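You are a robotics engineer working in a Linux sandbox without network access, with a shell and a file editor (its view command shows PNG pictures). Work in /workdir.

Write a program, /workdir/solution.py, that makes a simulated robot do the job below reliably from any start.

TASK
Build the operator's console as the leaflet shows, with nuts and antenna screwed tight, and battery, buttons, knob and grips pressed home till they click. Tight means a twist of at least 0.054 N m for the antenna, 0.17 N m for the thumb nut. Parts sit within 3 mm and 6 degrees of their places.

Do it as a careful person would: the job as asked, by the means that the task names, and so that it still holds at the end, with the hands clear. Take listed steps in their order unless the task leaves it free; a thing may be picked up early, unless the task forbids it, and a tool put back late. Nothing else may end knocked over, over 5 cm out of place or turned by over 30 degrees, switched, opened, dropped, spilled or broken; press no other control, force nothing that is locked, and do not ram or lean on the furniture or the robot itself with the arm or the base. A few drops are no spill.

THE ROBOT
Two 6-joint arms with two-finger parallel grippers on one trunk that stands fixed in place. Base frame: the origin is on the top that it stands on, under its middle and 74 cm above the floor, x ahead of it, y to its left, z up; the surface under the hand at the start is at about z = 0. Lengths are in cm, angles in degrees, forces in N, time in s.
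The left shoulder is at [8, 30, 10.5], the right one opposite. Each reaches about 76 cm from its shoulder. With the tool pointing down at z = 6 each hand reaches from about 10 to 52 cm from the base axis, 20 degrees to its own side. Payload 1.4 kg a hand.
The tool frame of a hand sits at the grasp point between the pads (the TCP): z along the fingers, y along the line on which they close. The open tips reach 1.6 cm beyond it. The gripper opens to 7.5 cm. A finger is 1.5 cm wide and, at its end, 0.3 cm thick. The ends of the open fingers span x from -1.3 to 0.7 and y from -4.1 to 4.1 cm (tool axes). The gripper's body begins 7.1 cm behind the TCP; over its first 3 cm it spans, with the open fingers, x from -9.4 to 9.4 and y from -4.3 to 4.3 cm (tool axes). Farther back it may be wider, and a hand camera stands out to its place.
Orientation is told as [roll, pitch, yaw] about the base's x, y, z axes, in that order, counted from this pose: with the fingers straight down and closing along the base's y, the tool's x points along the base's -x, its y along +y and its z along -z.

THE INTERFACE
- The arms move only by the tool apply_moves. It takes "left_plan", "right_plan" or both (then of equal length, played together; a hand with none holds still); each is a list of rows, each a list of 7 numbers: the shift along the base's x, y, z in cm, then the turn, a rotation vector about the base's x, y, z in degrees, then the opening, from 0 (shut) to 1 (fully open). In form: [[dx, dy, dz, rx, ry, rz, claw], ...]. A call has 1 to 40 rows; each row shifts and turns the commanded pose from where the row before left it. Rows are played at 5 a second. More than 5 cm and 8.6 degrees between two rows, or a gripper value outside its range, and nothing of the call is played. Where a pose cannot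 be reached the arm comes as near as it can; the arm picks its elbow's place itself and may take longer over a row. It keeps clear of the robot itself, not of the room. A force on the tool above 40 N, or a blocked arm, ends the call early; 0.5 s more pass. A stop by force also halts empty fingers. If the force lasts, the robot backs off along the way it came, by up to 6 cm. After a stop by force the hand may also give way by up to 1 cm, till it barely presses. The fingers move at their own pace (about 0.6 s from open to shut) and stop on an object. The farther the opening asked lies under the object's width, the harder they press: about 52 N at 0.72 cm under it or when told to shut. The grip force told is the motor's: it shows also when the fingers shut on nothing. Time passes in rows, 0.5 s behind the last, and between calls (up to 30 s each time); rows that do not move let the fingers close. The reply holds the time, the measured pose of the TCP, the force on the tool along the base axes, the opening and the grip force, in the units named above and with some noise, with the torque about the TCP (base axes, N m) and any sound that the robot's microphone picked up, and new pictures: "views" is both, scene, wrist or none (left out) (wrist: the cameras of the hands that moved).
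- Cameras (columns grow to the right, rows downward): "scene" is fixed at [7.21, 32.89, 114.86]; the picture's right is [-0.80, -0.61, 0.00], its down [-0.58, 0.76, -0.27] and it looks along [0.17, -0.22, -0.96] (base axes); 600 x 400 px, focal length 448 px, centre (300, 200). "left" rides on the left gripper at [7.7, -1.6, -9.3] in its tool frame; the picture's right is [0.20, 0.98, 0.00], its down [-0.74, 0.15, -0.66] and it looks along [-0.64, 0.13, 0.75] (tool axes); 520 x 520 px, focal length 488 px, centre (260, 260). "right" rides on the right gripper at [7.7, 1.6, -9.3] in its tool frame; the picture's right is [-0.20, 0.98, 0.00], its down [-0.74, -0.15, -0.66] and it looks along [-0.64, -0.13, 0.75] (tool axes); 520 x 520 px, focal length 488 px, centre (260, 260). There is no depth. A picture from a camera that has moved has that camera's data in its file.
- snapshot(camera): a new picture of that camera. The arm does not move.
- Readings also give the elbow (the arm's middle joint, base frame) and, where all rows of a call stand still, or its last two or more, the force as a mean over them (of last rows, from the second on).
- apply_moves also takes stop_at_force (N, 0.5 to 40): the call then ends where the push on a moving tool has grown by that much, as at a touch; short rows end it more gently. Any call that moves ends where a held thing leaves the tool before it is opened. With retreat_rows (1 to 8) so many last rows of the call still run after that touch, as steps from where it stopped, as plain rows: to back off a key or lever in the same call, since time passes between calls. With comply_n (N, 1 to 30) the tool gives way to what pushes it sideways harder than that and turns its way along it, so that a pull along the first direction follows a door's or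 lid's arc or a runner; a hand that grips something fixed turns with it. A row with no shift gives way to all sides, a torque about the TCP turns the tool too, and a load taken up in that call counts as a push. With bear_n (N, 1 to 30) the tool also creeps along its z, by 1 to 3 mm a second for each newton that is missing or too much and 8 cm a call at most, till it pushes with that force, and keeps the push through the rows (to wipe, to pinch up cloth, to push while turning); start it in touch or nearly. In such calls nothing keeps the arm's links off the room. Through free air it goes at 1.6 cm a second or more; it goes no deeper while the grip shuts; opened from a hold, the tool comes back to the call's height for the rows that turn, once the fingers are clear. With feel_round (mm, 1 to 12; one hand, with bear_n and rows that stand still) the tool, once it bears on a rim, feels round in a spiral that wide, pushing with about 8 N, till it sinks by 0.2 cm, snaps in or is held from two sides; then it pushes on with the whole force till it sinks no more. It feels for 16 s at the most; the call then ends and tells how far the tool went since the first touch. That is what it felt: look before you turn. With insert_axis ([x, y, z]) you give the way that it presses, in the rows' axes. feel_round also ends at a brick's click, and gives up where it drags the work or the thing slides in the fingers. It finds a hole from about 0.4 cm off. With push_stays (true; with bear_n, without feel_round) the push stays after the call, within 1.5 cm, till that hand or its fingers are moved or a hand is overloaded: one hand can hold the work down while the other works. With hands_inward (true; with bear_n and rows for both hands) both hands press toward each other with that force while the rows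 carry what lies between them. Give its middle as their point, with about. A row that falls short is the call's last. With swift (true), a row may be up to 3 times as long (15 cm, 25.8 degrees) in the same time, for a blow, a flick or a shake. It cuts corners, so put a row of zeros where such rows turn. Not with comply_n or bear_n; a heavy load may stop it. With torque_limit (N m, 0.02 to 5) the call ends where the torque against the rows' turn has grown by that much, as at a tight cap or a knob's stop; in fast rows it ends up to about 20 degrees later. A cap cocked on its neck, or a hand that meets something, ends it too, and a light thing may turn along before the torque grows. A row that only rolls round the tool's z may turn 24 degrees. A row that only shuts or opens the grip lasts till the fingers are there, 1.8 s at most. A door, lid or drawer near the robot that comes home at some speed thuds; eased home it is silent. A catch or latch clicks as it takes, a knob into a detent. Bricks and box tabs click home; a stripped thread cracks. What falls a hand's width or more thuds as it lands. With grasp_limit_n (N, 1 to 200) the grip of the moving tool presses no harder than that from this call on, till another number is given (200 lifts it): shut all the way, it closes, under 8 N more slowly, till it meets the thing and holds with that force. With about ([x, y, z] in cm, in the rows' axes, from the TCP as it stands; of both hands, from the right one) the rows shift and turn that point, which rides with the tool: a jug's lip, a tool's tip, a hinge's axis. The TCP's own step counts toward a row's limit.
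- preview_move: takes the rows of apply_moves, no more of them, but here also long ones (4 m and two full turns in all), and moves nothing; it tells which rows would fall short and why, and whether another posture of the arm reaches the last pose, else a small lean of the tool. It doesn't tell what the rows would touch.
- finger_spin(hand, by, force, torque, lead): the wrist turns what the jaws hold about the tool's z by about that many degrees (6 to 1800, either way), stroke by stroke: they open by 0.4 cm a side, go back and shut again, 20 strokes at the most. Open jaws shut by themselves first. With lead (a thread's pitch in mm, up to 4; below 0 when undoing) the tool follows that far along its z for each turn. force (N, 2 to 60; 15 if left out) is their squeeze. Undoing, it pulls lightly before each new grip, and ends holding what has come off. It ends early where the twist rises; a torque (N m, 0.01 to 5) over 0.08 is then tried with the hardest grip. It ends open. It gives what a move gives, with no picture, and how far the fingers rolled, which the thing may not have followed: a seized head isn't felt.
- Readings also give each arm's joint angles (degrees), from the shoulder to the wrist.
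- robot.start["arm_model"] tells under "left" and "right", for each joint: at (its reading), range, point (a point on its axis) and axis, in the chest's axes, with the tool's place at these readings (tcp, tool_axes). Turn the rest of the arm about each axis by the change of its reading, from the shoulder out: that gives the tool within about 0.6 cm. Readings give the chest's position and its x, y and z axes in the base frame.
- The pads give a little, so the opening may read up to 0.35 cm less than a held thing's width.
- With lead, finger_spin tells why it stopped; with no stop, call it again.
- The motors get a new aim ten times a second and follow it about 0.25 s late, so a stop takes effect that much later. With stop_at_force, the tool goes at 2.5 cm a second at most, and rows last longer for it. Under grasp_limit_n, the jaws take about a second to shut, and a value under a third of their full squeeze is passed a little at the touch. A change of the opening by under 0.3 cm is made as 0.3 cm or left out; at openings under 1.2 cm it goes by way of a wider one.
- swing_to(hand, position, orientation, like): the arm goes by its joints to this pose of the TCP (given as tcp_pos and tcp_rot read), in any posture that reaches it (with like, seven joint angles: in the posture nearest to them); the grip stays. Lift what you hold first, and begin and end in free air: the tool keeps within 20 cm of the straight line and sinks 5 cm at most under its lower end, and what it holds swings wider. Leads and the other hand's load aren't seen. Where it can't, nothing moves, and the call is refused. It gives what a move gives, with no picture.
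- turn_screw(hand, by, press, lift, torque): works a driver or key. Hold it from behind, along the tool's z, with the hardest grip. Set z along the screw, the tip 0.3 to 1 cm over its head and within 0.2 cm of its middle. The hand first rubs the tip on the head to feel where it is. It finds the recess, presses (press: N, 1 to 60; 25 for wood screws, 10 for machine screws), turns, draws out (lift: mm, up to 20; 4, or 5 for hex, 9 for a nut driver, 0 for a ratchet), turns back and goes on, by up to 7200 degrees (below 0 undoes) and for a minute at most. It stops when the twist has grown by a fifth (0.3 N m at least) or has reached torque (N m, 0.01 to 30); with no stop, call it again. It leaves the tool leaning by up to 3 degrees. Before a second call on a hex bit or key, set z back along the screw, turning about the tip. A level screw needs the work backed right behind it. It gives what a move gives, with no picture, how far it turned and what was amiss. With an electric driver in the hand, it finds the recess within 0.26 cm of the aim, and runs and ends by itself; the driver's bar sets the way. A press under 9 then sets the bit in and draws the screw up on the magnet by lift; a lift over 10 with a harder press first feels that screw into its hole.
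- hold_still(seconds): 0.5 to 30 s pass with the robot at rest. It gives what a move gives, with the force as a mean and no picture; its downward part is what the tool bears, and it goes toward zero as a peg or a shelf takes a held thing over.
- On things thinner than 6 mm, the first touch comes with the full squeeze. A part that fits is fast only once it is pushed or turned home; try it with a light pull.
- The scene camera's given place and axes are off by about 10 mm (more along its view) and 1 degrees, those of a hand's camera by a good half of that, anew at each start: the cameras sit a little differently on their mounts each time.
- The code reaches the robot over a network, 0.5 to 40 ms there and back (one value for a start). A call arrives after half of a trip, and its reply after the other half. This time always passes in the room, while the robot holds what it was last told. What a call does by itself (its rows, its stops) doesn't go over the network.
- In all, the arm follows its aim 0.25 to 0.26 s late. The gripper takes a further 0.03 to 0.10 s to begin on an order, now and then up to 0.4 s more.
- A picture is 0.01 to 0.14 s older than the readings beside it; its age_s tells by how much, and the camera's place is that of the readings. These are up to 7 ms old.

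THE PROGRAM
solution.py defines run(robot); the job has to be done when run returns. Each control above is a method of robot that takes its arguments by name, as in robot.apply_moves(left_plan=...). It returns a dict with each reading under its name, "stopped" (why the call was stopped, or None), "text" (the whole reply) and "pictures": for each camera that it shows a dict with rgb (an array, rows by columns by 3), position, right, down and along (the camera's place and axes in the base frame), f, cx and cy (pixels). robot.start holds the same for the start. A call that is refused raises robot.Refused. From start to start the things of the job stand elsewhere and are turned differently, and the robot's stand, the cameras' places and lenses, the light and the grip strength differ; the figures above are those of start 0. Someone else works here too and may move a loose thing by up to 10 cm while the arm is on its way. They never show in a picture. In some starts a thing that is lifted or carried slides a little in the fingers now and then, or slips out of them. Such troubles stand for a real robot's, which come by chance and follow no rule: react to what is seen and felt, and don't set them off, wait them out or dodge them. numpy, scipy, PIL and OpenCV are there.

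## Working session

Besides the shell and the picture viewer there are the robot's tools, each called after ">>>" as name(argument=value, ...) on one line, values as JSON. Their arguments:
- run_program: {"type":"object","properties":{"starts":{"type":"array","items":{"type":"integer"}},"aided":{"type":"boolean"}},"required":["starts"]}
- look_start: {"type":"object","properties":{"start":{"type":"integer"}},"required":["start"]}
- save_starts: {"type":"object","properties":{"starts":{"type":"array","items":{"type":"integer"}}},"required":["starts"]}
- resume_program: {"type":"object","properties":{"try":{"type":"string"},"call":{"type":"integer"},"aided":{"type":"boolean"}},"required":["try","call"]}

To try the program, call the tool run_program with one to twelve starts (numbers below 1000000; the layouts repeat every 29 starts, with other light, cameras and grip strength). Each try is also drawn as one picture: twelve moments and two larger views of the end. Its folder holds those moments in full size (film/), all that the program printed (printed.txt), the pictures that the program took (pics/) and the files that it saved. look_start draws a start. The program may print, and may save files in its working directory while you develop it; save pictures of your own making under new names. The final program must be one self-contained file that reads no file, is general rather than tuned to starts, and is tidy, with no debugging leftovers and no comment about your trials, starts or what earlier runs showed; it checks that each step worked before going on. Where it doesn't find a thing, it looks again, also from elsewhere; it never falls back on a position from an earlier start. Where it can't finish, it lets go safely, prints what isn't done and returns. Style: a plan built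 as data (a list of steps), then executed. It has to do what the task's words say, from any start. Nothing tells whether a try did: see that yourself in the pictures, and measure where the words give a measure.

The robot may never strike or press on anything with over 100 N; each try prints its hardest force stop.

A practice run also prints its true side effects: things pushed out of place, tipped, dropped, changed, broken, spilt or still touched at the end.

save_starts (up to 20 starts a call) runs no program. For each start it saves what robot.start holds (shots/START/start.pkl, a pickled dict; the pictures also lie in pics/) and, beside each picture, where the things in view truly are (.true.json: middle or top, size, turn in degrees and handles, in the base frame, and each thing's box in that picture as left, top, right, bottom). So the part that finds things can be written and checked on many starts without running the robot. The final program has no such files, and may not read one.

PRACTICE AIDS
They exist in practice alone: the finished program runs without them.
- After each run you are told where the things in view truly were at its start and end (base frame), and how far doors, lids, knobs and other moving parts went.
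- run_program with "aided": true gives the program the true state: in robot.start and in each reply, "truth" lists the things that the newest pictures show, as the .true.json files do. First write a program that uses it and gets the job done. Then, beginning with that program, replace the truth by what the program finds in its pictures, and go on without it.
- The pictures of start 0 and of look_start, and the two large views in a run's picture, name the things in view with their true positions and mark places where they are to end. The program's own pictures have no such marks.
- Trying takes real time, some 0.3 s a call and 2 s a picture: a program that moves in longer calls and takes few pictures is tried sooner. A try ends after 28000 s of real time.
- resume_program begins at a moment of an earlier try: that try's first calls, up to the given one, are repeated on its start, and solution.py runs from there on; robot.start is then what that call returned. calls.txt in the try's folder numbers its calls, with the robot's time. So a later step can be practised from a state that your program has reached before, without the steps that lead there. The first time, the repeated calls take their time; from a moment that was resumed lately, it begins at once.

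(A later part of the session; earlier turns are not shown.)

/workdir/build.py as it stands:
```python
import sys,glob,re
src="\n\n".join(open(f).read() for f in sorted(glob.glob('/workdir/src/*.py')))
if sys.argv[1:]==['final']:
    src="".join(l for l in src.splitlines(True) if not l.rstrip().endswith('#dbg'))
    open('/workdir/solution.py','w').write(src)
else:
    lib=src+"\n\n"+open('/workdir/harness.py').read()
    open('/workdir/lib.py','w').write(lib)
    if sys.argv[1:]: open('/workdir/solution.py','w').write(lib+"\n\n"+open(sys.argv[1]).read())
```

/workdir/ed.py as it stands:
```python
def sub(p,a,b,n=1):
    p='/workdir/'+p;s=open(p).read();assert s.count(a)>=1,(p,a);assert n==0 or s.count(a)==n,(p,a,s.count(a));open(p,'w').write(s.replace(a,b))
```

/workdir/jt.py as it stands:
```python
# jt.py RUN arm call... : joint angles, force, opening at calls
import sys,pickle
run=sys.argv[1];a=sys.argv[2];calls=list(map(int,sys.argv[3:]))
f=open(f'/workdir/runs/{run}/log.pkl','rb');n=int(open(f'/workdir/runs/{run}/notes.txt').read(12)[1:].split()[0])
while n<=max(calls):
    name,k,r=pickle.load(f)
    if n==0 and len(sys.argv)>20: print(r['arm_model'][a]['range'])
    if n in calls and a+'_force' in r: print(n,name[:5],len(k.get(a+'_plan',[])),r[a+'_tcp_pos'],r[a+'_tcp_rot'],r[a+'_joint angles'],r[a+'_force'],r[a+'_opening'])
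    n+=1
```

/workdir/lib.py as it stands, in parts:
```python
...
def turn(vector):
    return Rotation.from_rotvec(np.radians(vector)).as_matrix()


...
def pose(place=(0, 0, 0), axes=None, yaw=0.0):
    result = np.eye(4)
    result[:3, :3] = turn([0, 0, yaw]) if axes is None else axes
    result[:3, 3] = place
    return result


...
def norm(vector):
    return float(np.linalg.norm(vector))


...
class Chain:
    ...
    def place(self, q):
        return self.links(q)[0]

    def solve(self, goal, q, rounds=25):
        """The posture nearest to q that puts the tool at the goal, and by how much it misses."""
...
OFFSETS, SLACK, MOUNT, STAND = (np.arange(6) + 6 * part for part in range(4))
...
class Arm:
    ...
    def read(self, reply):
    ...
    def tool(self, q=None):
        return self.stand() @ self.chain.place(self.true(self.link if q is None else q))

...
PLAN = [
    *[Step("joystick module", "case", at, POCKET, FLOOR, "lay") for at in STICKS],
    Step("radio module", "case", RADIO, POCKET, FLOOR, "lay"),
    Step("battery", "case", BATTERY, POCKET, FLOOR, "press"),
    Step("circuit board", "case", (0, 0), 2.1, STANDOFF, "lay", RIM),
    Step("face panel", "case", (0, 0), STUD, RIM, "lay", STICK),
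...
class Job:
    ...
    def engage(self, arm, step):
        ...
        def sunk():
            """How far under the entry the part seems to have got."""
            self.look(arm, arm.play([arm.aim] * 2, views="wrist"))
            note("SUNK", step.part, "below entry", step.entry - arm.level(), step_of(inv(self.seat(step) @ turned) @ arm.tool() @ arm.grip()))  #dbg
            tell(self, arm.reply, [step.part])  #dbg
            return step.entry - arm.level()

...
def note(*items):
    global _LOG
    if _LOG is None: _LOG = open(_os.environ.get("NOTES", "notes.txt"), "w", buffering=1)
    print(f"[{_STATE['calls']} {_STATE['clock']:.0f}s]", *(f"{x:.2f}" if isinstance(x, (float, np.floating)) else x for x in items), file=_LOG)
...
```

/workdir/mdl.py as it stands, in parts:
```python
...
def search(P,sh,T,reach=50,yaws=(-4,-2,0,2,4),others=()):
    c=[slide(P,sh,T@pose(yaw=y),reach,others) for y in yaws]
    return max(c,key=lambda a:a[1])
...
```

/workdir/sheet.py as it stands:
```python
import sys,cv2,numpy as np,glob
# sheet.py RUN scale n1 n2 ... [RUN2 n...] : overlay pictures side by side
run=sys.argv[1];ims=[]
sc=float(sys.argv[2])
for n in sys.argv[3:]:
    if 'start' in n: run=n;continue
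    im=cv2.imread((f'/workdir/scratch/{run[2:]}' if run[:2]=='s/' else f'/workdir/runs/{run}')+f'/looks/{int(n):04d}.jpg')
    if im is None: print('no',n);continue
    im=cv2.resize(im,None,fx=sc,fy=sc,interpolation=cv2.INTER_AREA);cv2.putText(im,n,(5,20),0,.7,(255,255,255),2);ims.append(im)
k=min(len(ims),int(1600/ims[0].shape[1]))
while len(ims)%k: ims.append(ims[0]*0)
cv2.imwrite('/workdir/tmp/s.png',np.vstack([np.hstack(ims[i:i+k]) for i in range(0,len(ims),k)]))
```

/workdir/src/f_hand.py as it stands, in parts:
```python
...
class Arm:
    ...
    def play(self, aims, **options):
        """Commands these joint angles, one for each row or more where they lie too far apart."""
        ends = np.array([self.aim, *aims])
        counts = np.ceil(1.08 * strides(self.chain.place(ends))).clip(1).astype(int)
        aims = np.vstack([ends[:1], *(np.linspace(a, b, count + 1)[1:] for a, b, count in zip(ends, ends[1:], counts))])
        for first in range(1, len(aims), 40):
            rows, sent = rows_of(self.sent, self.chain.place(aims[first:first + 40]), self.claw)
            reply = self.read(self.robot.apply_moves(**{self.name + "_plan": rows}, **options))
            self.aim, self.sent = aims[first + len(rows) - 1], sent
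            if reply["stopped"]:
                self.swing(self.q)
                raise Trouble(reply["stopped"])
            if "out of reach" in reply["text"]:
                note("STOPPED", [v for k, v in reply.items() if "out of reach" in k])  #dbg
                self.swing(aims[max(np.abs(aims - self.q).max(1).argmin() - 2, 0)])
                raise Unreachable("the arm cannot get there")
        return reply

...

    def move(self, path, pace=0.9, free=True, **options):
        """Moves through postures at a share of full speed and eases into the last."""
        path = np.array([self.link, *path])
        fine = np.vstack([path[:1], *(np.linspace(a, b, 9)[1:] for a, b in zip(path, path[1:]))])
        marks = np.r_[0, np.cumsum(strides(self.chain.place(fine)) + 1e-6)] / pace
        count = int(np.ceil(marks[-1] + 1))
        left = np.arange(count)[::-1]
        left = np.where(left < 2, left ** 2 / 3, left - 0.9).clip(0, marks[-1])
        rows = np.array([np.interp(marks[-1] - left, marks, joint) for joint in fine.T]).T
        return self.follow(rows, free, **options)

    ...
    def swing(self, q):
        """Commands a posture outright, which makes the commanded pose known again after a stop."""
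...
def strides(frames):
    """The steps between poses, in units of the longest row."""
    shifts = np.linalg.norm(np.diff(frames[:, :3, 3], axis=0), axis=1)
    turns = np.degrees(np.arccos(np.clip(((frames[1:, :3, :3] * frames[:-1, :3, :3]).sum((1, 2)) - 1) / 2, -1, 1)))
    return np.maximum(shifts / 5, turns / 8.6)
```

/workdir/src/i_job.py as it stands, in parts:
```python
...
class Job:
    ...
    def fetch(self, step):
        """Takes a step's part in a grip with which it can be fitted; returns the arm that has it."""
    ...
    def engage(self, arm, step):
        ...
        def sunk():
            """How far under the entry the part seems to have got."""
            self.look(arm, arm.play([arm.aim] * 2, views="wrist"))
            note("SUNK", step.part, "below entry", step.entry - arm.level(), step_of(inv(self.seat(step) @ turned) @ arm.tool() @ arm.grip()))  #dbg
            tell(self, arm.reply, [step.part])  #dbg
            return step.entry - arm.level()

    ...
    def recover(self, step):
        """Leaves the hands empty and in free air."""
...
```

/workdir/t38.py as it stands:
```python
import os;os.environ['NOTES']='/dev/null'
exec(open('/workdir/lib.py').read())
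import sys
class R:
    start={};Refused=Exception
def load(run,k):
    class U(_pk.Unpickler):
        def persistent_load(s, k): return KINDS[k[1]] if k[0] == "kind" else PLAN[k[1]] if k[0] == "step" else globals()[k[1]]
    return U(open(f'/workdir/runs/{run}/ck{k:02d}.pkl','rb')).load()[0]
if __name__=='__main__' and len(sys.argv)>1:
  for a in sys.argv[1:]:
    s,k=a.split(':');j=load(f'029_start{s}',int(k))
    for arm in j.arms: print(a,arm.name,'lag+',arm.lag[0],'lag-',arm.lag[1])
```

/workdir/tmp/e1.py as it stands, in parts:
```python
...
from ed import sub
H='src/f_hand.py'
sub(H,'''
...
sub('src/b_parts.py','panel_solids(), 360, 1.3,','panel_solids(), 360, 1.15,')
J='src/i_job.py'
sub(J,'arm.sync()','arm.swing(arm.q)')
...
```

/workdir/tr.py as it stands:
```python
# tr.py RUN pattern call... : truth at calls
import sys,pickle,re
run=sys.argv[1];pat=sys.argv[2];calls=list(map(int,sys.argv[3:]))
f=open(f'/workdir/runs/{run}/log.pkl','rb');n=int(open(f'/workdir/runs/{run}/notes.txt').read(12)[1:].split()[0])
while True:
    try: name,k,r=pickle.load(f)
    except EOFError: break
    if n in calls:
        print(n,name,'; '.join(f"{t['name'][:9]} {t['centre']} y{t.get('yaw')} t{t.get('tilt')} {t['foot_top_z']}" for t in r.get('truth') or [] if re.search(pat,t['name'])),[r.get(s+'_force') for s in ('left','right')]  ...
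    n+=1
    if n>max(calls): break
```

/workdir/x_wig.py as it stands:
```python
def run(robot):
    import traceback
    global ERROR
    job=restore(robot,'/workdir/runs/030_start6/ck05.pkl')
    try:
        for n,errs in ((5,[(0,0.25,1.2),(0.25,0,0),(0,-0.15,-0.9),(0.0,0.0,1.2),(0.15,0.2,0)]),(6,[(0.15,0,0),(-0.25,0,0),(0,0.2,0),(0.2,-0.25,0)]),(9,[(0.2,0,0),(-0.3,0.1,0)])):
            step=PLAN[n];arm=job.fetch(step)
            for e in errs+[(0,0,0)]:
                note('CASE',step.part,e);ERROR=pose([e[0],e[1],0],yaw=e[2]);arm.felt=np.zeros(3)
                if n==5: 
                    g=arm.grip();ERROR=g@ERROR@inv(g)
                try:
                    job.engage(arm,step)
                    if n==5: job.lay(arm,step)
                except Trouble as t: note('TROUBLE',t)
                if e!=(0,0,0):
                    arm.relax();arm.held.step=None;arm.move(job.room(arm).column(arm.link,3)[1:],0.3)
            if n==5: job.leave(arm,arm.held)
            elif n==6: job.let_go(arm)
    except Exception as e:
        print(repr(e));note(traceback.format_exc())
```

```bash
cd /workdir; grep -vE '^ |^Trace' runs/032_start6/notes.txt | cut -c1-150 | head -12;  head -12 runs/031_start6/notes.txt | cut -c1-150; python sheet.py 032_start6 0.55 186 031_start6 186
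```

```text
[184 0s] PLAN face panel 14.46 left [54.67 46.34] lean [16. -0.] [37. 48.] 1.80
[185 289s]     late [ 0.29 -0.12  0.41  0.06 -0.5  -0.04] way [-1 -1  1 -1  1  1]
[186 292s]     late [-0.23 -0.1   0.93 -2.49 -0.91 -0.22] way [ 1  1 -1 -1  1  1]
[186 292s]   track face panel 0.00 edges 0.11 like 0.54 surprise 4.85 share 0.31 bare 0.03 [-0.03 -0.06  0.17] False
[186 292s]   track face panel 0.70 edges 0.34 like 0.64 surprise 50.71 share 0.31 bare 0.03 [-0.34 -0.01  2.39] False
[186 292s]  blob 120388 [57.96 47.74] [('leaflet', '0.10 0.45 0.70'), ('ball in its dish', '0.09 0.30 0.35'), ('face panel', '0.07 0.12 0.77')]
[186 292s]  blob 1291 [98.12 42.31] [('dust boot', '0.14 0.32 0.94'), ('case', '0.08 0.29 0.12'), ('face panel', '0.07 0.44 0.12')]
[186 292s] LOOK left [55.02 46.41  8.19] seen []
[186 292s] Traceback (most recent call last):
<run_path>.Trouble: the face panel is not where it was

[184 0s] CHECKPOINT 5 call 184
[184 0s] PLAN face panel 14.46 left [54.67 46.34] lean [16. -0.] [37. 48.] 1.80
[185 289s]     late [ 0.28 -0.31  0.36  0.12 -0.57 -0.4 ] way [-1 -1  1 -1  1  1]
[186 293s]     late [-0.22 -0.97  1.52 -1.03 -0.88 -0.4 ] way [ 1  1 -1 -1  1  1]
[186 293s]   track face panel 0.00 edges 0.24 like 0.63 surprise 22.50 share 0.34 bare 0.01 [-0.    0.44  0.05] False
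[186 293s]   track face panel 0.70 edges 0.84 like 0.83 surprise 11.19 share 0.34 bare 0.01 [-1.17  0.    1.12] True
[186 293s]  blob 13168 [88.64 61.96] [('case', '0.10 0.24 0.45'), ('case', '0.05 0.15 0.47'), ('case', '0.03 0.10 0.62')]
[186 293s]  blob 3188 [69.94 78.42] [('case', '0.11 0.30 0.14'), ('case', '0.02 0.11 0.31'), ('case', '0.01 0.07 0.47')]
[186 293s]  blob 1376 [81.08 41.57] [('dial knob', '0.18 0.32 0.90'), ('dust boot', '0.16 0.39 0.83'), ('white button', '0.15 0.16 0.85')]
[186 293s] LOOK left [53.89 46.06  5.99] seen ['face panel']
[186 293s]   home 17.42 over 3.88 tilt 6.11
[187 295s]     late [-0.   -0.29  0.24  0.4   0.21 -0.18] way [-1 -1  1 -1 -1 -1]
```

View /workdir/tmp/s.png

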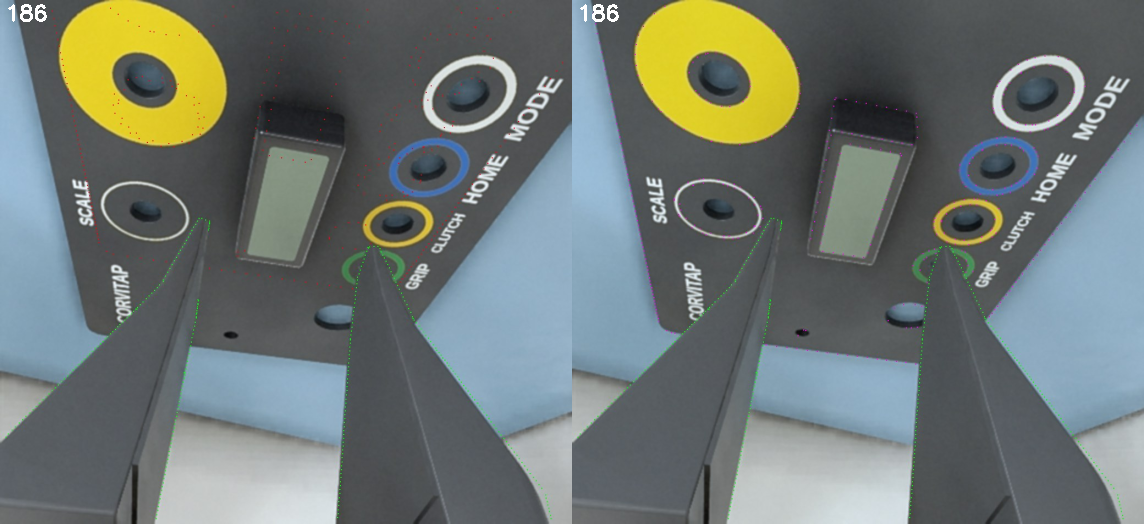

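```bash
cd /workdir; cat > t62.py <<'E'
import re,glob,collections,sys
import numpy as np
R=[]
for f in sorted(sum([glob.glob(f'/workdir/runs/{p}_*/notes.txt') for p in sys.argv[1:]],[])):
    ls=open(f).read().split('\n')
    for i,l in enumerate(ls):
        m=re.search(r'PLAN (.*?) [\d.]+ (left|right) \[(.*?)\]',l)
        if m:
            p=np.array(m.group(3).split(),float);r=np.linalg.norm(p-[6,30 if m.group(2)=='left' else -30])
            for x in ls[i+1:i+60]:
                h=re.search(r'home \S+ over (\S+)',x)
                if 'TROUBLE' in x or 'PLAN' in x: R.append((r,np.nan,f.split('/')[-2],m.group(1),m.group(2)));break
                if h: R.append((r,float(h.group(1))-6.5,f.split('/')[-2],m.group(1),m.group(2)));break
r=np.array([x[0] for x in R]);z=np.array([x[1] for x in R])
for a,b in ((0,13),(13,20),(20,28),(28,36),(36,42),(42,46),(46,49),(49,60)):
    s=(r>=a)&(r<b);v=z[s][np.isfinite(z[s])]
    print(a,b,s.sum(),'lost',s.sum()-len(v),'mean %.2f sd %.2f'%(v.mean(),v.std()),np.sort(v)[[0,1,-2,-1]].round(1))
print([(round(x[0]),round(x[1],1),x[2][2:].replace('_start','/'),x[3][:5],x[4][0]) for x in R if x[0]>46])
E
python t62.py 029 030 031
```

```text
0 13 35 lost 4 mean 0.03 sd 0.33 [-1.2 -1.   0.4  0.4]
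13 20 70 lost 6 mean 0.02 sd 0.15 [-0.6 -0.5  0.2  0.2]
20 28 91 lost 2 mean -0.02 sd 0.15 [-0.5 -0.4  0.3  0.3]
28 36 133 lost 10 mean -0.00 sd 0.18 [-0.5 -0.4  0.5  1. ]
36 42 71 lost 2 mean -0.00 sd 0.31 [-0.9 -0.5  0.9  1. ]
42 46 45 lost 2 mean 0.17 sd 0.44 [-0.6 -0.4  1.   1.2]
46 49 19 lost 2 mean 0.45 sd 1.69 [-0.8 -0.5  1.   7. ]
49 60 53 lost 17 mean -0.23 sd 0.76 [-2.6 -2.4  0.7  1. ]
[(51, nan, '9/1', 'joyst', 'r'), (51, -0.5, '9/1', 'joyst', 'r'), (49, -0.2, '9/10', 'joyst', 'r'), (49, 0.1, '9/10', 'radio', 'l'), (46, 0.6, '9/10', 'batte', 'l'), (50, -0.6, '9/10', 'yello', 'l'), (47, -0.8, '9/11', 'radio', 'r'), (50, 0.4, '9/12', 'radio', 'l'), (49, -0.3, '9/12', 'blue ', 'l'), (50, 0.1, '9/2', 'batte', 'r'), (51, -0.3, '9/4', 'joyst', 'l'), (51, nan, '9/4', 'radio', 'l'), (51, 0.0, '9/4', 'radio', 'l'), (51, -0.0, '9/5', 'joyst', 'l'), (52, 0.1, '9/5', 'circu', 'l'), (52, 0.3, '9/5', 'anten', 'r'), (47, -0.2, '9/5', 'blue ', 'l'), (51, -1.0, '9/6', 'radio', 'l'), (51, nan, '9/6', 'face ', 'l'), (52, -2.4, '9/6', 'face ', 'l'), (47, -0.1, '9/7', 'joyst', 'r'), (52, -0.0, '9/7', 'batte', 'r'), (47, 0.0, '9/7', 'thumb', 'r'), (52, nan, '9/9', 'joyst', 'r'), (53, -0.3, '9/9', 'joyst', 'l'), (50, 0.2, '9/9', 'batte', 'r'), (47, 0.2, '9/9', 'blue ', 'r'), (54, nan, '0/1', 'green', 'r'), (55, nan, '0/1', 'green', 'r'), (55, nan, '0/1', 'green', 'r'), (55, -0.6, '0/1', 'green', 'r'), (57, 0.2, '0/1', 'green', 'r'), (53, nan, '0/1', 'green', 'r'), (56, nan, '0/1', 'green', 'r'), (57, nan, '0/1', 'green', 'r'), (47, nan, '0/11', 'radio', 'r'), (49, nan, '0/16', 'circu', 'r'), (50, 0.1, '0/16', 'circu', 'l'), (50, 0.3, '0/16', 'yello', 'l'), (52, 0.7, '0/16', 'blue ', 'l'), (48, nan, '0/16', 'stop ', 'l'), (48, 7.0, '0/16', 'stop ', 'l'), (51, -0.5, '0/17', 'white', 'r'),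 (47, -0.1, '0/17', 'dial ', 'r'), (50, -0.1, '0/2', 'batte', 'r'), (52, 0.2, '0/2', 'dust ', 'r'), (49, 1.0, '0/23', 'circu', 'r'), (46, 1.0, '0/23', 'green', 'l'), (55, nan, '0/23', 'dial ', 'l'), (47, 0.6, '0/23', 'dust ', 'l'), (49, -0.1, '0/25', 'radio', 'r'), (49, -0.5, '0/25', 'batte', 'l'), (52, nan, '0/25', 'face ', 'l'), (52, 0.0, '0/25', 'face ', 'l'), (51, nan, '0/3', 'face ', 'l'), (51, -0.1, '0/3', 'face ', 'l'), (51, -0.3, '0/6', 'radio', 'l'), (51, nan, '0/6', 'face ', 'l'), (51, nan, '0/6', 'face ', 'l'), (51, -2.3, '0/6', 'face ', 'l'), (46, 0.4, '0/6', 'thumb', 'l'), (53, 0.2, '0/6', 'green', 'r'), (47, 0.1, '0/7', 'joyst', 'r'), (52, -0.1, '0/7', 'batte', 'r'), (47, -0.4, '0/7', 'thumb', 'r'), (52, nan, '0/9', 'joyst', 'r'), (53, -0.2, '0/9', 'joyst', 'l'), (50, 0.2, '0/9', 'batte', 'r'), (46, -0.1, '0/9', 'face ', 'l'), (47, 0.0, '0/9', 'blue ', 'r'), (51, -2.6, '1/6', 'face ', 'l'), (46, -0.1, '1/6', 'thumb', 'l')]
```

```bash
cd /workdir; python - <<'E'
from t38 import *
for run,ks in (('030_start6',(0,1,2,3,4,5,6,7,12,19)),('031_start6',(6,7)),('029_start6',(0,5,6,19))):
  for k in ks:
    try: j=load(run,k)
    except FileNotFoundError: continue
    a=j.arms[0];s=j.world.state[a.slots];sd=np.sqrt(np.diag(j.world.cov))[a.slots]
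    q=np.array([-18.4,62,30,70,90,-20.]);
    print(run[:3],k,'off',s[OFFSETS],'sd',sd[OFFSETS][1:4],'stand',s[STAND][2:5],'mount',s[MOUNT][:3],'far',a.tool(q)[:3,3])
E
python jt.py 031_start6 left 186 | cut -c1-200;  python jt.py 032_start6 left 186 | cut -c1-200; grep -E "LOOK left|track face" runs/031_start6/notes.txt | sed -n 3,22p | cut -c1-130
```

```text
030 0 off [-2.14  0.89  1.17  2.44 -1.08 -3.86] sd [0.19 0.41 0.39] stand [ 0.15  0.13 -1.12] mount [ 0.18 -0.37 -1.  ] far [54.27 49.85  3.34]
030 1 off [-2.28  0.64  0.57  3.28 -0.96 -3.78] sd [0.15 0.24 0.25] stand [-0.1   0.18 -0.88] mount [ 0.19 -0.27 -1.  ] far [54.15 49.81  3.33]
030 2 off [-2.29  0.63  0.57  3.28 -0.96 -3.77] sd [0.15 0.24 0.25] stand [-0.1   0.17 -0.87] mount [ 0.18 -0.27 -0.99] far [54.15 49.8   3.32]
030 3 off [-2.4   1.    0.02  3.65 -1.   -3.6 ] sd [0.12 0.2  0.18] stand [-0.29  0.24 -1.01] mount [ 0.21 -0.27 -0.95] far [53.89 50.06  3.28]
030 4 off [-2.35  0.88 -0.05  3.69 -0.93 -3.81] sd [0.11 0.14 0.15] stand [-0.31  0.27 -0.82] mount [ 0.18 -0.26 -0.96] far [53.95 50.04  3.21]
030 5 off [-2.33  0.91 -0.12  3.69 -0.92 -3.86] sd [0.11 0.14 0.15] stand [-0.31  0.26 -0.81] mount [ 0.17 -0.26 -0.96] far [53.99 50.04  3.18]
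030 6 off [-2.31  0.68 -0.24  3.53 -0.95 -3.84] sd [0.09 0.14 0.14] stand [-0.34  0.33 -0.7 ] mount [ 0.16 -0.26 -0.99] far [54.21 49.96  3.46]
030 7 off [-2.34  0.88 -0.28  3.64 -0.88 -4.05] sd [0.09 0.12 0.12] stand [-0.41  0.37 -0.67] mount [ 0.16 -0.26 -0.99] far [54.14 50.    3.22]
030 12 off [-2.37  0.46  0.23  3.35 -1.27 -3.91] sd [0.09 0.1  0.09] stand [-0.37  0.38 -0.7 ] mount [ 0.17 -0.25 -1.  ] far [54.16 49.96  3.39]
030 19 off [-2.22  0.71  0.01  3.54 -0.95 -3.88] sd [0.09 0.09 0.08] stand [-0.39  0.41 -0.68] mount [ 0.18 -0.27 -1.02] far [54.06 49.82  3.26]
031 6 off [-2.34  0.73 -0.35  3.63 -1.02 -3.85] sd [0.1  0.15 0.15] stand [-0.42  0.43 -0.67] mount [ 0.17 -0.25 -0.99] far [54.09 50.    3.39]
031 7 off [-2.4   0.75 -0.11  3.55 -0.93 -4.02] sd [0.09 0.13 0.12] stand [-0.4   0.42 -0.66] mount [ 0.18 -0.25 -0.99] far [54.12 49.98  3.27]
029 0 off [-2.09  0.69  0.51  3.05 -1.15 -3.77] sd [0.18 0.42 0.38] stand [-0.16  0.17 -0.91] mount [ 0.16 -0.36 -0.98] far [54.34 49.76  3.35]
029 5 off [-2.19  0.83 -0.14  3.79 -1.04 -4.15] sd [0.11 0.14 0.15] stand [-0.32  0.27 -0.73] mount [ 0.13 -0.26 -0.97] far [54.15 49.94  3.21]
186 apply 14 [56.59, 44.3, 7.79] [0.0, -20.7, 21.1] [-15.6, 55.8, 0.0, 33.0, 70.5, 91.9, 5.1] [-3.4, 0.0, -1.3] 4.21
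186 apply 14 [57.37, 44.53, 8.99] [-0.2, -23.6, 21.0] [-15.6, 55.0, 0.0, 32.3, 69.2, 91.9, 4.9] [-7.1, -1.0, -2.7] 4.21
[186 293s] LOOK left [53.89 46.06  5.99] seen ['face panel']
[188 295s]   track face panel 0.00 edges 0.09 like 0.56 surprise 13.27 share 0.33 bare 0.13 [ 0.23 -0.18 -0.25] False
[188 295s]   track face panel 0.70 edges 0.82 like 0.77 surprise 12.68 share 0.33 bare 0.13 [ 1.19 -0.05 -1.07] True
[188 295s] LOOK left [55.92 46.99  5.25] seen ['face panel']
[194 303s]   track face panel 0.00 edges 0.75 like 0.80 surprise 7.53 share 0.32 bare 0.03 [ 0.13  0.02 -0.18] True
[194 303s] LOOK left [54.19 46.31  2.18] seen ['face panel']
[197 306s]   track face panel 0.00 edges 0.76 like 0.78 surprise 2.60 share 0.33 bare 0.01 [0.08 0.02 0.01] True
[197 306s] LOOK left [54.56 46.39  2.5 ] seen ['face panel']
[199 309s]   track face panel 0.00 edges 0.76 like 0.80 surprise 6.09 share 0.32 bare 0.03 [ 0.08 -0.01 -0.13] True
[199 309s] LOOK left [54.69 46.42  2.19] seen ['face panel']
[201 310s]   track face panel 0.15 edges 0.76 like 0.78 surprise 0.75 share 0.33 bare 0.03 [ 0.04  0.03 -0.1 ] True
[201 310s] LOOK left [54.71 46.45  2.2 ] seen ['face panel']
[202 313s] LOOK left [36.56 48.21  4.17] seen ['white button', 'yellow button']
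[207 320s]   track face panel 0.00 edges 0.86 like 0.78 surprise 1.29 share 0.32 bare 0.03 [-0.1   0.05  0.06] True
[207 320s] LOOK left [36.91 48.19  8.74] seen ['face panel', 'white button', 'yellow button', 'leaflet']
[208 323s] LOOK left [30.27  8.94 12.69] seen ['circuit board', 'case', 'joystick module', 'radio module', 'ball grip']
[209 330s]   track face panel 0.00 edges 0.83 like 0.81 surprise 6.00 share 0.39 bare 0.02 [ 0.07 -0.09 -0.12] True
[209 330s] LOOK left [36.66 48.36  8.72] seen ['face panel']
[211 332s]   track face panel 0.00 edges 0.70 like 0.77 surprise 4.83 share 0.40 bare 0.02 [ 0.03  0.04 -0.12] True
[211 332s] LOOK left [36.96 48.23  2.89] seen ['face panel']
```

```bash
cd /workdir; cat t55.py | head -20; python - <<'E'
from t38 import *
import pickle
j=load('030_start6',5);a=j.arms[0]
f=open('runs/032_start6/log.pkl','rb')
for i in range(3): name,k,r=pickle.load(f)
T,q=a.sent,a.aim
for row in k['left_plan']:
    T=pose(T[:3,3]+row[:3],turn(row[3:6])@T[:3,:3]);q2=a.chain.solve(T,q)[0];print(q2-q,T[:3,3]);q=q2
print(r['pictures']['left']['age_s'],r['clock'])
E
```

```text
import os;os.environ['NOTES']='/dev/null'
exec(open('/workdir/replay.py').read().split('def truths')[0])
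run=sys.argv[1];name=sys.argv[2];a,b=map(int,sys.argv[3:5])
f=open(f'/workdir/runs/{run}/log.pkl','rb');n=0
while True:
    nm,k,r=pickle.load(f)
    if n==0:
        ch=Chain(r['arm_model'][name],np.array(r['chest position']));ax=Rotation.from_euler("xyz", r[name + "_tcp_rot"], degrees=True).as_matrix() @ DOWN;sent=pose(r[name+'_tcp_pos'],ax)
    if nm=='swing_to' and k['hand']==name: sent=pose(k['position'],Rotation.from_euler("xyz",k['orientation'],degrees=True).as_matrix()@DOWN)
    if nm=='apply_moves' and name+'_plan' in k:
        for row in k[name+'_plan']: sent=pose(sent[:3,3]+row[:3],turn(row[3:6])@sent[:3,:3])
    if a<=n<=b and nm in('apply_moves','swing_to'):
        q=np.array(r[name+'_joint angles'])[JOINTS];qs=ch.solve(sent,q)[0];cur=ch.place(q)
        print(n,nm[:5],'cmd',qs.round(1),'q-cmd',(q-qs).round(1),'pos',(cur[:3,3]-sent[:3,3]).round(1),[l for l in r['text'].split('\n') if 'reach' in l or 'short' in l or 'clear' in l])
    if n>=b: break
    n+=1
print(r['text'][:900] if len(sys.argv)>5 else '')
[ 0.19  0.15 -0.28 -0.24 -0.26 -0.4 ] [14.88 39.38 19.86]
[ 1.91  4.58 -4.7  -1.2   0.36  0.35] [16.74 40.67 21.29]
[ 1.86  4.59 -4.7  -1.22  0.34  0.31] [18.76 41.92 22.59]
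[ 3.    9.55 -8.29 -1.09  0.06  0.5 ] [22.65 43.85 23.92]
[ 2.92  9.33 -8.07 -1.09  0.05  0.48] [26.86 45.51 24.54]
[ 2.86  9.09 -7.87 -1.05  0.06  0.47] [31.25 46.8  24.48]
[ 2.78  8.86 -7.67 -1.02  0.05  0.47] [35.7  47.67 23.78]
[ 2.71  8.58 -7.42 -1.    0.06  0.46] [40.07 48.09 22.5 ]
[ 2.64  8.4  -7.29 -0.96  0.04  0.43] [44.29 48.07 20.7 ]
[ 2.59  8.22 -7.11 -0.97  0.05  0.43] [48.27 47.62 18.43]
[ 2.53  8.06 -7.03 -0.9   0.04  0.42] [51.92 46.77 15.78]
[ 2.49  7.89 -6.88 -0.89  0.05  0.41] [55.18 45.55 12.8 ]
[ 1.79  5.88 -4.94 -0.66  0.04  0.3 ] [57.29 44.45 10.26]
[-0.01  1.77 -0.07 -0.06 -0.   -0.01] [57.3  44.46  8.72]
0.077 292.5
```

```bash
cd /workdir; python - <<'E'
from ed import sub
sub('src/f_hand.py','''    def move(self, path, pace=0.9, free=True, **options):
        """Moves through postures at a share of full speed and eases into the last."""''','''    def move(self, path, pace=0.8, free=True, **options):
        """Moves through postures at a share of full speed, easing in and out so that the soft joints do not swing."""''')
sub('src/f_hand.py','''        marks = np.r_[0, np.cumsum(strides(self.chain.place(fine)) + 1e-6)] / pace
        count = int(np.ceil(marks[-1] + 1))
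        left = np.arange(count)[::-1]
        left = np.where(left < 2, left ** 2 / 3, left - 0.9).clip(0, marks[-1])
        rows = np.array([np.interp(marks[-1] - left, marks, joint) for joint in fine.T]).T
''','''        lengths = np.maximum(strides(self.chain.place(fine)), np.abs(np.diff(fine[:, :3], axis=0)).max(1) / 9)
        marks = np.r_[0, np.cumsum(lengths + 1e-6)]
        speeds = np.convolve(np.ones(int(np.ceil(marks[-1] / pace))), np.ones(4 if free else 2))
        rows = np.array([np.interp(marks[-1] * speeds.cumsum() / speeds.sum(), marks, joint) for joint in fine.T]).T
''')
sub('src/f_hand.py','''        ends = np.array([self.aim, *aims])
''','''        ends = np.array([self.aim, *aims, *aims[-1:] * ("views" in options)] if isinstance(aims, list) else [])
''')
sub('src/f_hand.py','''        ends = np.array([self.aim, *aims, *aims[-1:] * ("views" in options)] if isinstance(aims, list) else [])
''','''        ends = np.array([self.aim, *aims, *[aims[-1]] * ("views" in options)])
''')
sub('src/i_job.py','arm.play([arm.aim] * 2, views="wrist")','arm.play([arm.aim], views="wrist")')
s=open('x_wig.py').read()
s=s.replace("step=PLAN[n];arm=job.fetch(step)","""step=PLAN[n]
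            for _ in range(3):
                try: arm=job.fetch(step);break
                except Trouble as t: note('TROUBLE',t);job.recover(step)""")
open('x_wig.py','w').write(s)
E
python build.py x_wig.py; sed -n '/def play/,/return reply/p' src/f_hand.py | head -12
```

```text
    def play(self, aims, **options):
        """Commands these joint angles, one for each row or more where they lie too far apart."""
        ends = np.array([self.aim, *aims, *[aims[-1]] * ("views" in options)])
        counts = np.ceil(1.08 * strides(self.chain.place(ends))).clip(1).astype(int)
        aims = np.vstack([ends[:1], *(np.linspace(a, b, count + 1)[1:] for a, b, count in zip(ends, ends[1:], counts))])
        for first in range(1, len(aims), 40):
            rows, sent = rows_of(self.sent, self.chain.place(aims[first:first + 40]), self.claw)
            reply = self.read(self.robot.apply_moves(**{self.name + "_plan": rows}, **options))
            self.aim, self.sent = aims[first + len(rows) - 1], sent
            if reply["stopped"]:
                self.swing(self.q)
                raise Trouble(reply["stopped"])
```

>>> resume_program(try="030_start6", call=184, aided=true)

```text
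start 6: the program ran to its end; ended at 1558 s after 906 calls; force stops 1, the hardest at 40 N; side effects: console key green is still touched; picture: runs/033_start6/film.png
truly, at the start (base frame, cm): circuit board middle [47.1, -13.8, 2.1], turned -104.0 degrees; face panel middle [56.7, 44.3, 1.0], turned -163.0 degrees; radio module middle [51.9, 3.7, 2.3], turned -137.0 degrees; joystick module middle [47.9, 17.3, 3.6], turned -58.0 degrees; dust boot middle [31.5, 36.9, 1.0], turned -4.0 degrees; dust boot middle [19.1, -30.6, 1.0], turned 77.0 degrees; battery middle [16.4, 14.2, 1.2], turned 45.0 degrees; antenna middle [48.8, -31.5, 3.1], turned -105.0 degrees; thumb nut middle [16.2, 32.2, 0.8], turned -100.0 degrees; ball grip middle [31.7, -28.3, 1.4], turned -15.0 degrees; thumb nut middle [22.3, -13.8, 0.8], turned -132.0 degrees; green button middle [51.8, -4.0, 0.7], turned -64.0 degrees; yellow button middle [50.7, 30.7, 0.7], turned -119.0 degrees; blue button middle [14.8, -7.7, 0.7], turned -152.0 degrees; white button middle [35.0, 30.4, 0.7], turned -11.0 degrees; dial knob middle [22.9, 39.8, 0.9], turned 110.0 degrees
truly, at the end (base frame, cm): circuit board middle [31.1, 10.8, 3.3], turned -88.0 degrees; face panel middle [31.1, 10.7, 5.0], turned -87.0 degrees; joystick module middle [26.8, 18.6, 4.3], turned -88.0 degrees; joystick module middle [27.5, 2.5, 4.3], turned -87.0 degrees; dust boot middle [19.1, -30.6, 1.0], turned 77.0 degrees; ball grip middle [23.5, 44.8, 1.4], turned -39.0 degrees; thumb nut middle [16.2, 32.2, 0.8], turned -100.0 degrees; ball grip middle [31.7, -28.3, 1.4], turned -15.0 degrees; thumb nut middle [31.2, 21.5, 5.7], turned -105.0 degrees; green button middle [26.6, 14.7, 5.4],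 turned -69.0 degrees; yellow button middle [50.7, 30.7, 0.7], turned -119.0 degrees; dial knob middle [22.9, 39.8, 0.9], turned 110.0 degrees; console case middle [31.1, 10.7, 2.7], turned -87.0 degrees; leaflet middle [66.6, 6.8, 13.3], turned -92.0 degrees
```

```bash
cd /workdir; sed -n 2,6p runs/033_start6/notes.txt | cut -c1-130; grep -E 'CASE|SUNK|wiggle|PUSH|TROUBLE|DRIFT|GAUGE f|DONE|TRUTH face|Error' runs/033_start6/notes.txt | cut -c1-110 | sed 's/below entry//' | head -120
```

```text
[185 290s]     late [-0.16 -0.12  0.35 -0.06 -0.43 -0.1 ] way [-1 -1  1 -1  1  1]
[186 294s]     late [ 0.03  0.34  2.49 -2.2  -0.91 -0.3 ] way [ 1  1 -1 -1  1  1]
[186 294s]   track face panel 0.00 edges 0.24 like 0.59 surprise 17.59 share 0.34 bare 0.02 [ 0.05  0.4  -0.11] False
[186 294s]   track face panel 0.70 edges 0.83 like 0.78 surprise 5.88 share 0.34 bare 0.02 [-0.92  0.01  0.81] True
[186 294s]  blob 16889 [92.9  64.48] [('leaflet', '0.71 1.02 0.08'), ('leaflet', '0.09 0.23 0.20'), ('case', '0.08 0.17 0.48')]
[209 335s] CASE face panel (0, 0.25, 1.2)
[232 370s] SUNK face panel  0.06 [-0.08  0.22  1.34 -0.48  0.49  0.87]
[232 370s] TRUTH face panel [31.8  8.1  6.3] -89.00 tilt 0 foot [5.3, 7.3]
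[233 373s]    wiggle 0.50 0.25 [ 0.1  -0.04  0.  ]
[234 376s]    wiggle 0.62 0.23 [ 0.13  0.04 -0.02]
[235 378s]    wiggle 0.74 0.23 [ 0.22  0.11 -0.02]
[236 381s]    wiggle 0.86 0.22 [ 0.21  0.24 -0.04]
[237 384s]    wiggle 0.98 0.23 [ 0.25  0.35 -0.03]
[238 386s]    wiggle 1.10 0.22 [ 0.35  0.41 -0.04]
[240 388s] SUNK face panel  0.07 [-0.39  0.44  1.33 -0.73  0.08 -0.38]
[240 388s] TRUTH face panel [32.   8.4  6.3] -90.00 tilt 0 foot [5.3, 7.3]
[259 410s] SUNK face panel  0.27 [ 0.01  0.25  1.13 -0.39 -0.17  1.27]
[259 410s] TRUTH face panel [31.8  8.   6.1] -89.00 tilt 1 foot [4.9, 7.3]
[260 413s]    wiggle 0.50 -0.02 [-0.01  0.02 -0.28]
[262 414s] SUNK face panel  0.56 [ 0.05  0.19  0.84 -1.37 -2.53  1.14]
[262 414s] TRUTH face panel [31.7  8.   5.8] -89.00 tilt 3 foot [4.0, 7.5]
[264 417s] PUSH lay [ 0.07  0.15  0.68 -1.37 -2.71  1.16] [-0.1, -0.4, 12.5]
[264 417s] TRUTH face panel [31.7  8.   5.8] -89.00 tilt 3 foot [4.0, 7.5]
[265 420s]    wiggle 0.50 0.13 [-0.02  0.09 -0.1 ]
[266 422s]    wiggle 0.62 0.14 [ 0.04  0.08 -0.08]
[267 425s]    wiggle 0.74 0.15 [ 0.04  0.1  -0.08]
[268 427s]    wiggle 0.86 0.13 [ 0.05  0.13 -0.09]
[269 430s]    wiggle 0.98 0.13 [ 0.08  0.1  -0.1 ]
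[270 432s]    wiggle 1.10 0.13 [ 0.11  0.11 -0.1 ]
[272 435s] TROUBLE stopped in row 7 (left hand): the force on the tool passed its limit at 40 N (the readings 
[274 438s] CASE face panel (0.25, 0, 0)
[292 462s] SUNK face panel  0.09 [ 0.22 -0.01  1.31 -0.32  0.19 -0.06]
[292 462s] TRUTH face panel [31.6  7.8  6.3] -90.00 tilt 0 foot [5.3, 7.3]
[293 465s]    wiggle 0.50 0.25 [ 0.04 -0.03 -0.  ]
[294 467s]    wiggle 0.62 -0.83 [-0.05  0.16 -1.08]
[296 469s] SUNK face panel  1.20 [ 0.1   0.    0.2  -1.41  0.19 -0.09]
[296 469s] TRUTH face panel [31.5  7.9  5.1] -90.00 tilt 1 foot [4.0, 6.2]
[297 470s] PUSH lay [ 0.15  0.05  0.13 -1.31  0.08 -0.1 ] [-0.7, -2.1, 8.4]
[297 470s] TRUTH face panel [31.5  7.9  5.1] -90.00 tilt 1 foot [4.0, 6.2]
[299 473s] CASE face panel (0, -0.15, -0.9)
[312 490s] SUNK face panel  0.57 [ 0.04 -0.19  0.83 -1.   -2.48 -1.  ]
[312 490s] TRUTH face panel [31.3  8.   5.7] -91.00 tilt 3 foot [4.0, 7.5]
[314 493s] PUSH lay [ 0.21 -0.11  0.7  -0.78 -2.95 -1.  ] [0.1, -2.5, 14.0]
[314 493s] TRUTH face panel [31.3  8.   5.7] -91.00 tilt 3 foot [4.0, 7.5]
[315 496s]    wiggle 0.50 0.13 [-0.04  0.04 -0.13]
[316 498s]    wiggle 0.62 0.16 [ 0.01  0.03 -0.09]
[317 501s]    wiggle 0.74 0.16 [ 0.06  0.11 -0.09]
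[318 503s]    wiggle 0.86 0.17 [ 0.04  0.15 -0.08]
[319 506s]    wiggle 0.98 0.19 [ 0.08  0.19 -0.06]
[320 508s]    wiggle 1.10 0.18 [ 0.1   0.24 -0.07]
[321 511s]    wiggle 1.22 -0.52 [ 0.31  0.03 -0.77]
[324 514s] CASE face panel (0.0, 0.0, 1.2)
[336 531s] SUNK face panel  0.09 [-0.21 -0.15  1.31 -0.29  0.44  1.11]
[336 531s] TRUTH face panel [31.4  8.2  6.3] -89.00 tilt 0 foot [5.3, 7.3]
[337 534s]    wiggle 0.50 0.25 [ 0.07 -0.06 -0.  ]
[338 536s]    wiggle 0.62 0.23 [ 0.06  0.16 -0.02]
[339 539s]    wiggle 0.74 0.27 [0.02 0.45 0.02]
[340 541s]    wiggle 0.86 0.27 [0.07 0.58 0.02]
[342 543s] SUNK face panel  0.09 [-0.82 -0.09  1.31 -1.22  0.01  0.68]
[342 543s] TRUTH face panel [31.4  9.   6.3] -89.00 tilt 1 foot [5.2, 7.4]
[347 549s] SUNK face panel  0.03 [-0.11  0.01  1.37 -0.65  0.86  1.4 ]
[347 549s] TRUTH face panel [31.6  8.1  6.3] -88.00 tilt 0 foot [5.3, 7.3]
[348 552s]    wiggle 0.50 0.28 [0.08 0.08 0.03]
[349 555s]    wiggle 0.62 0.29 [0.06 0.25 0.04]
[350 557s]    wiggle 0.74 0.29 [0.07 0.44 0.03]
[351 560s]    wiggle 0.86 0.28 [0.14 0.43 0.02]
[352 562s]    wiggle 0.98 0.28 [0.29 0.32 0.02]
[353 565s]    wiggle 1.10 0.28 [0.31 0.31 0.02]
[354 568s]    wiggle 1.22 0.11 [ 0.31 -0.03 -0.15]
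[356 569s] SUNK face panel  0.52 [-0.04  0.18  0.88 -1.3  -2.22  0.83]
[356 569s] TRUTH face panel [31.7  8.1  5.7] -89.00 tilt 3 foot [4.0, 7.5]
[358 572s] PUSH lay [ 0.09  0.21  0.69 -1.08 -2.59  0.75] [0.8, -2.0, 13.0]
[358 572s] TRUTH face panel [31.7  8.1  5.7] -89.00 tilt 3 foot [4.0, 7.5]
[359 574s]    wiggle 0.50 0.12 [-0.01  0.11 -0.13]
[360 577s]    wiggle 0.62 0.15 [ 0.03  0.06 -0.09]
[361 579s]    wiggle 0.74 0.16 [ 0.03  0.07 -0.08]
[362 582s]    wiggle 0.86 0.15 [-0.01  0.12 -0.1 ]
[363 584s]    wiggle 0.98 -0.54 [-0.18  0.11 -0.79]
[366 588s] CASE face panel (0.15, 0.2, 0)
[378 603s] SUNK face panel  0.07 [ 0.16  0.15  1.33 -0.44  0.16  0.07]
[378 603s] TRUTH face panel [31.7  7.8  6.3] -89.00 tilt 1 foot [5.3, 7.3]
[379 606s]    wiggle 0.50 -0.25 [-0.11  0.18 -0.5 ]
[381 608s] SUNK face panel  0.58 [ 0.05  0.05  0.82 -1.52 -2.7   0.15]
[381 608s] TRUTH face panel [31.6  8.   5.7] -89.00 tilt 3 foot [4.0, 7.5]
[383 610s] PUSH lay [ 0.13  0.12  0.62 -1.3  -2.93  0.22] [0.6, -3.7, 12.9]
[383 610s] TRUTH face panel [31.6  8.   5.7] -89.00 tilt 3 foot [4.0, 7.4]
[384 613s]    wiggle 0.50 0.09 [-0.04  0.15 -0.08]
[385 615s]    wiggle 0.62 0.10 [-0.02  0.12 -0.07]
[386 618s]    wiggle 0.74 -0.59 [-0.07  0.1  -0.75]
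[389 621s] CASE face panel (0, 0, 0)
[400 635s] SUNK face panel  0.14 [ 0.06  0.03  1.26 -0.26 -0.25  0.02]
[400 635s] TRUTH face panel [31.6  7.9  6.3] -89.00 tilt 1 foot [5.2, 7.3]
[401 638s]    wiggle 0.50 -0.26 [ 0.01  0.15 -0.52]
[403 639s] SUNK face panel  0.62 [-0.04  0.07  0.78 -1.27 -2.77  0.26]
[403 639s] TRUTH face panel [31.5  8.1  5.7] -90.00 tilt 3 foot [4.0, 7.5]
[405 642s] PUSH lay [ 0.03  0.12  0.66 -1.14 -2.95  0.25] [0.2, -1.3, 11.1]
[405 642s] TRUTH face panel [31.5  8.1  5.7] -90.00 tilt 3 foot [4.0, 7.4]
[406 644s]    wiggle 0.50 -0.57 [-0.08  0.02 -0.78]
[410 649s] GAUGE face panel edges 0.85 like 0.80 surprise 0.30 share 0.53 [ 0.01  0.01  0.14 -0.25  0.19 -0.05
[441 673s] CASE thumb nut (0.15, 0, 0)
[446 682s] SUNK thumb nut  -0.00 [-0.16  0.5   1.    0.31  0.3   0.49]
[457 695s] SUNK thumb nut  0.41 [-0.03 -0.05  0.59 -0.31  0.36  0.49]
[459 698s] CASE thumb nut (-0.25, 0, 0)
[464 704s] SUNK thumb nut  0.05 [0.26 0.59 0.95 0.14 0.51 0.08]
[476 718s] SUNK thumb nut  0.05 [ 0.24  0.13  0.95 -0.44  0.74  0.14]
[477 721s]    wiggle 0.50 0.26 [ 0.06 -0.19  0.01]
[478 724s]    wiggle 0.62 0.26 [ 0.11 -0.2   0.01]
[479 726s]    wiggle 0.74 -0.05 [ 0.17 -0.22 -0.3 ]
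[481 728s] SUNK thumb nut  0.36 [-0.07 -0.05  0.64  0.88  1.81 -0.76]
[483 731s] CASE thumb nut (0, 0.2, 0)
[526 787s] SUNK thumb nut  0.35 [ 0.3   1.19  0.65 -0.36 -1.07 -0.22]
[569 841s] SUNK thumb nut  0.06 [-0.19 -0.09  0.94 -0.63 -1.29 -2.14]
[570 844s]    wiggle 0.50 0.22 [ 0.12 -0.02 -0.03]
[571 846s]    wiggle 0.62 0.22 [ 0.11 -0.02 -0.03]
[572 849s]    wiggle 0.74 0.20 [ 0.15 -0.   -0.05]
[573 851s]    wiggle 0.86 0.13 [ 0.15  0.04 -0.12]
[574 854s]    wiggle 0.98 0.08 [ 0.16  0.05 -0.16]
[575 856s]    wiggle 1.10 0.03 [ 0.17  0.05 -0.21]
[576 859s]    wiggle 1.22 -0.08 [ 0.19  0.06 -0.32]
[578 861s] SUNK thumb nut  0.17 [-0.14 -0.06  0.83  0.67 -1.49 -3.58]
[619 912s] SUNK thumb nut  0.21 [-0.12 -0.09  0.79 -0.73 -2.23 -6.59]
[620 915s]    wiggle 0.50 0.22 [ 0.1  -0.04 -0.03]
[621 917s]    wiggle 0.62 0.23 [ 0.13 -0.04 -0.02]
[622 920s]    wiggle 0.74 0.20 [ 0.17  0.02 -0.05]
[623 922s]    wiggle 0.86 0.18 [ 0.17  0.03 -0.07]
```

```bash
cd /workdir; python jt.py 033_start6 left 186 187 188 270 271 272 273 274 | cut -c1-170; python tr.py 033_start6 'face|case' 270 271 272 273 274 275 | cut -c1-170; grep -E '^\[(18[6-9]|19[0-4]) ' runs/033_start6/notes.txt | grep -E 'track face|late' | cut -c1-130
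```

```text
186 apply 18 [56.76, 44.6, 8.55] [-0.1, -22.2, 21.3] [-15.9, 54.6, 0.0, 33.9, 69.4, 91.9, 5.0] [-5.7, -0.4, -1.7] 4.21
187 apply 11 [57.39, 44.58, 3.81] [-0.6, -21.5, 20.0] [-15.9, 54.8, 0.0, 44.2, 59.5, 90.9, 3.8] [6.7, 2.3, 1.0] 4.21
188 apply 3 [57.47, 44.66, 4.04] [-0.6, -21.9, 20.1] [-15.9, 54.5, 0.0, 44.5, 59.1, 90.9, 3.9] [4.1, 1.9, -0.1] 4.21
270 apply 10 [31.13, 7.04, 6.99] [1.8, 1.6, -85.3] [48.1, 23.5, 0.0, 88.9, 67.7, 92.4, -37.3] [-5.8, -2.0, 9.9] 2.38
271 apply 10 [30.67, 6.93, 6.45] [3.0, -0.4, -86.9] [48.8, 20.8, 0.0, 93.7, 63.3, 92.1, -38.1] [1.1, -1.8, 0.6] 2.38
272 swing 0 [30.69, 6.96, 6.46] [3.1, -0.4, -86.8] [48.7, 20.8, 0.0, 93.7, 63.3, 92.2, -38.1] [0.4, 0.0, -0.8] 2.38
273 apply 3 [30.71, 6.97, 6.46] [3.1, -0.4, -86.8] [48.7, 20.8, 0.0, 93.7, 63.3, 92.2, -38.1] [0.1, 0.0, -0.2] 2.38
274 apply 6 [30.82, 7.4, 9.36] [2.9, -0.1, -86.6] [48.1, 19.7, 0.0, 88.5, 69.8, 92.2, -38.6] [-0.7, -0.8, -5.6] 2.38
270 apply_moves face pane [31.7, 8.1, 5.7] y-89.0 t3 [4.0, 7.5] 
271 apply_moves face pane [31.4, 8.1, 5.0] y-90.0 t0 [4.0, 5.9] 
272 swing_to face pane [31.4, 8.1, 5.0] y-90.0 t0 [4.0, 5.9] 
273 apply_moves face pane [31.4, 8.1, 5.0] y-90.0 t0 [4.0, 5.9] 
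274 apply_moves face pane [31.5, 8.2, 7.7] y-90.0 t0 [6.7, 8.7] 
275 apply_moves face pane [31.7, 8.0, 11.2] y-89.0 t3 [9.5, 12.9] 
[186 294s]     late [ 0.03  0.34  2.49 -2.2  -0.91 -0.3 ] way [ 1  1 -1 -1  1  1]
[186 294s]   track face panel 0.00 edges 0.24 like 0.59 surprise 17.59 share 0.34 bare 0.02 [ 0.05  0.4  -0.11] False
[186 294s]   track face panel 0.70 edges 0.83 like 0.78 surprise 5.88 share 0.34 bare 0.02 [-0.92  0.01  0.81] True
[187 297s]     late [ 0.    0.15 -0.77 -0.1  -0.01 -0.34] way [ 0 -1  1 -1 -1 -1]
[188 298s]     late [0.   0.36 0.   0.   0.   0.  ] way [ 0 -1  0  0  0  0]
[189 298s]   track face panel 0.00 edges 0.75 like 0.79 surprise 19.03 share 0.31 bare 0.01 [ 0.45  0.01 -0.02] True
[190 300s]     late [ 0.    0.29 -0.    0.    0.    0.  ] way [0 1 0 0 0 0]
[191 302s]     late [ 0.    0.   -0.    0.13 -0.07  0.  ] way [0 0 0 1 1 0]
[192 302s]   track face panel 0.00 edges 0.76 like 0.79 surprise 18.84 share 0.33 bare 0.03 [ 0.15 -0.04 -0.27] True
[193 304s]     late [ 0.    0.38 -0.   -0.    0.    0.  ] way [0 1 0 0 0 0]
[194 305s]     late [ 0.    0.34 -0.   -0.    0.    0.  ] way [0 1 0 0 0 0]
[194 305s]   track face panel 0.00 edges 0.76 like 0.82 surprise 7.28 share 0.32 bare 0.01 [ 0.08 -0.01 -0.16] True
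```

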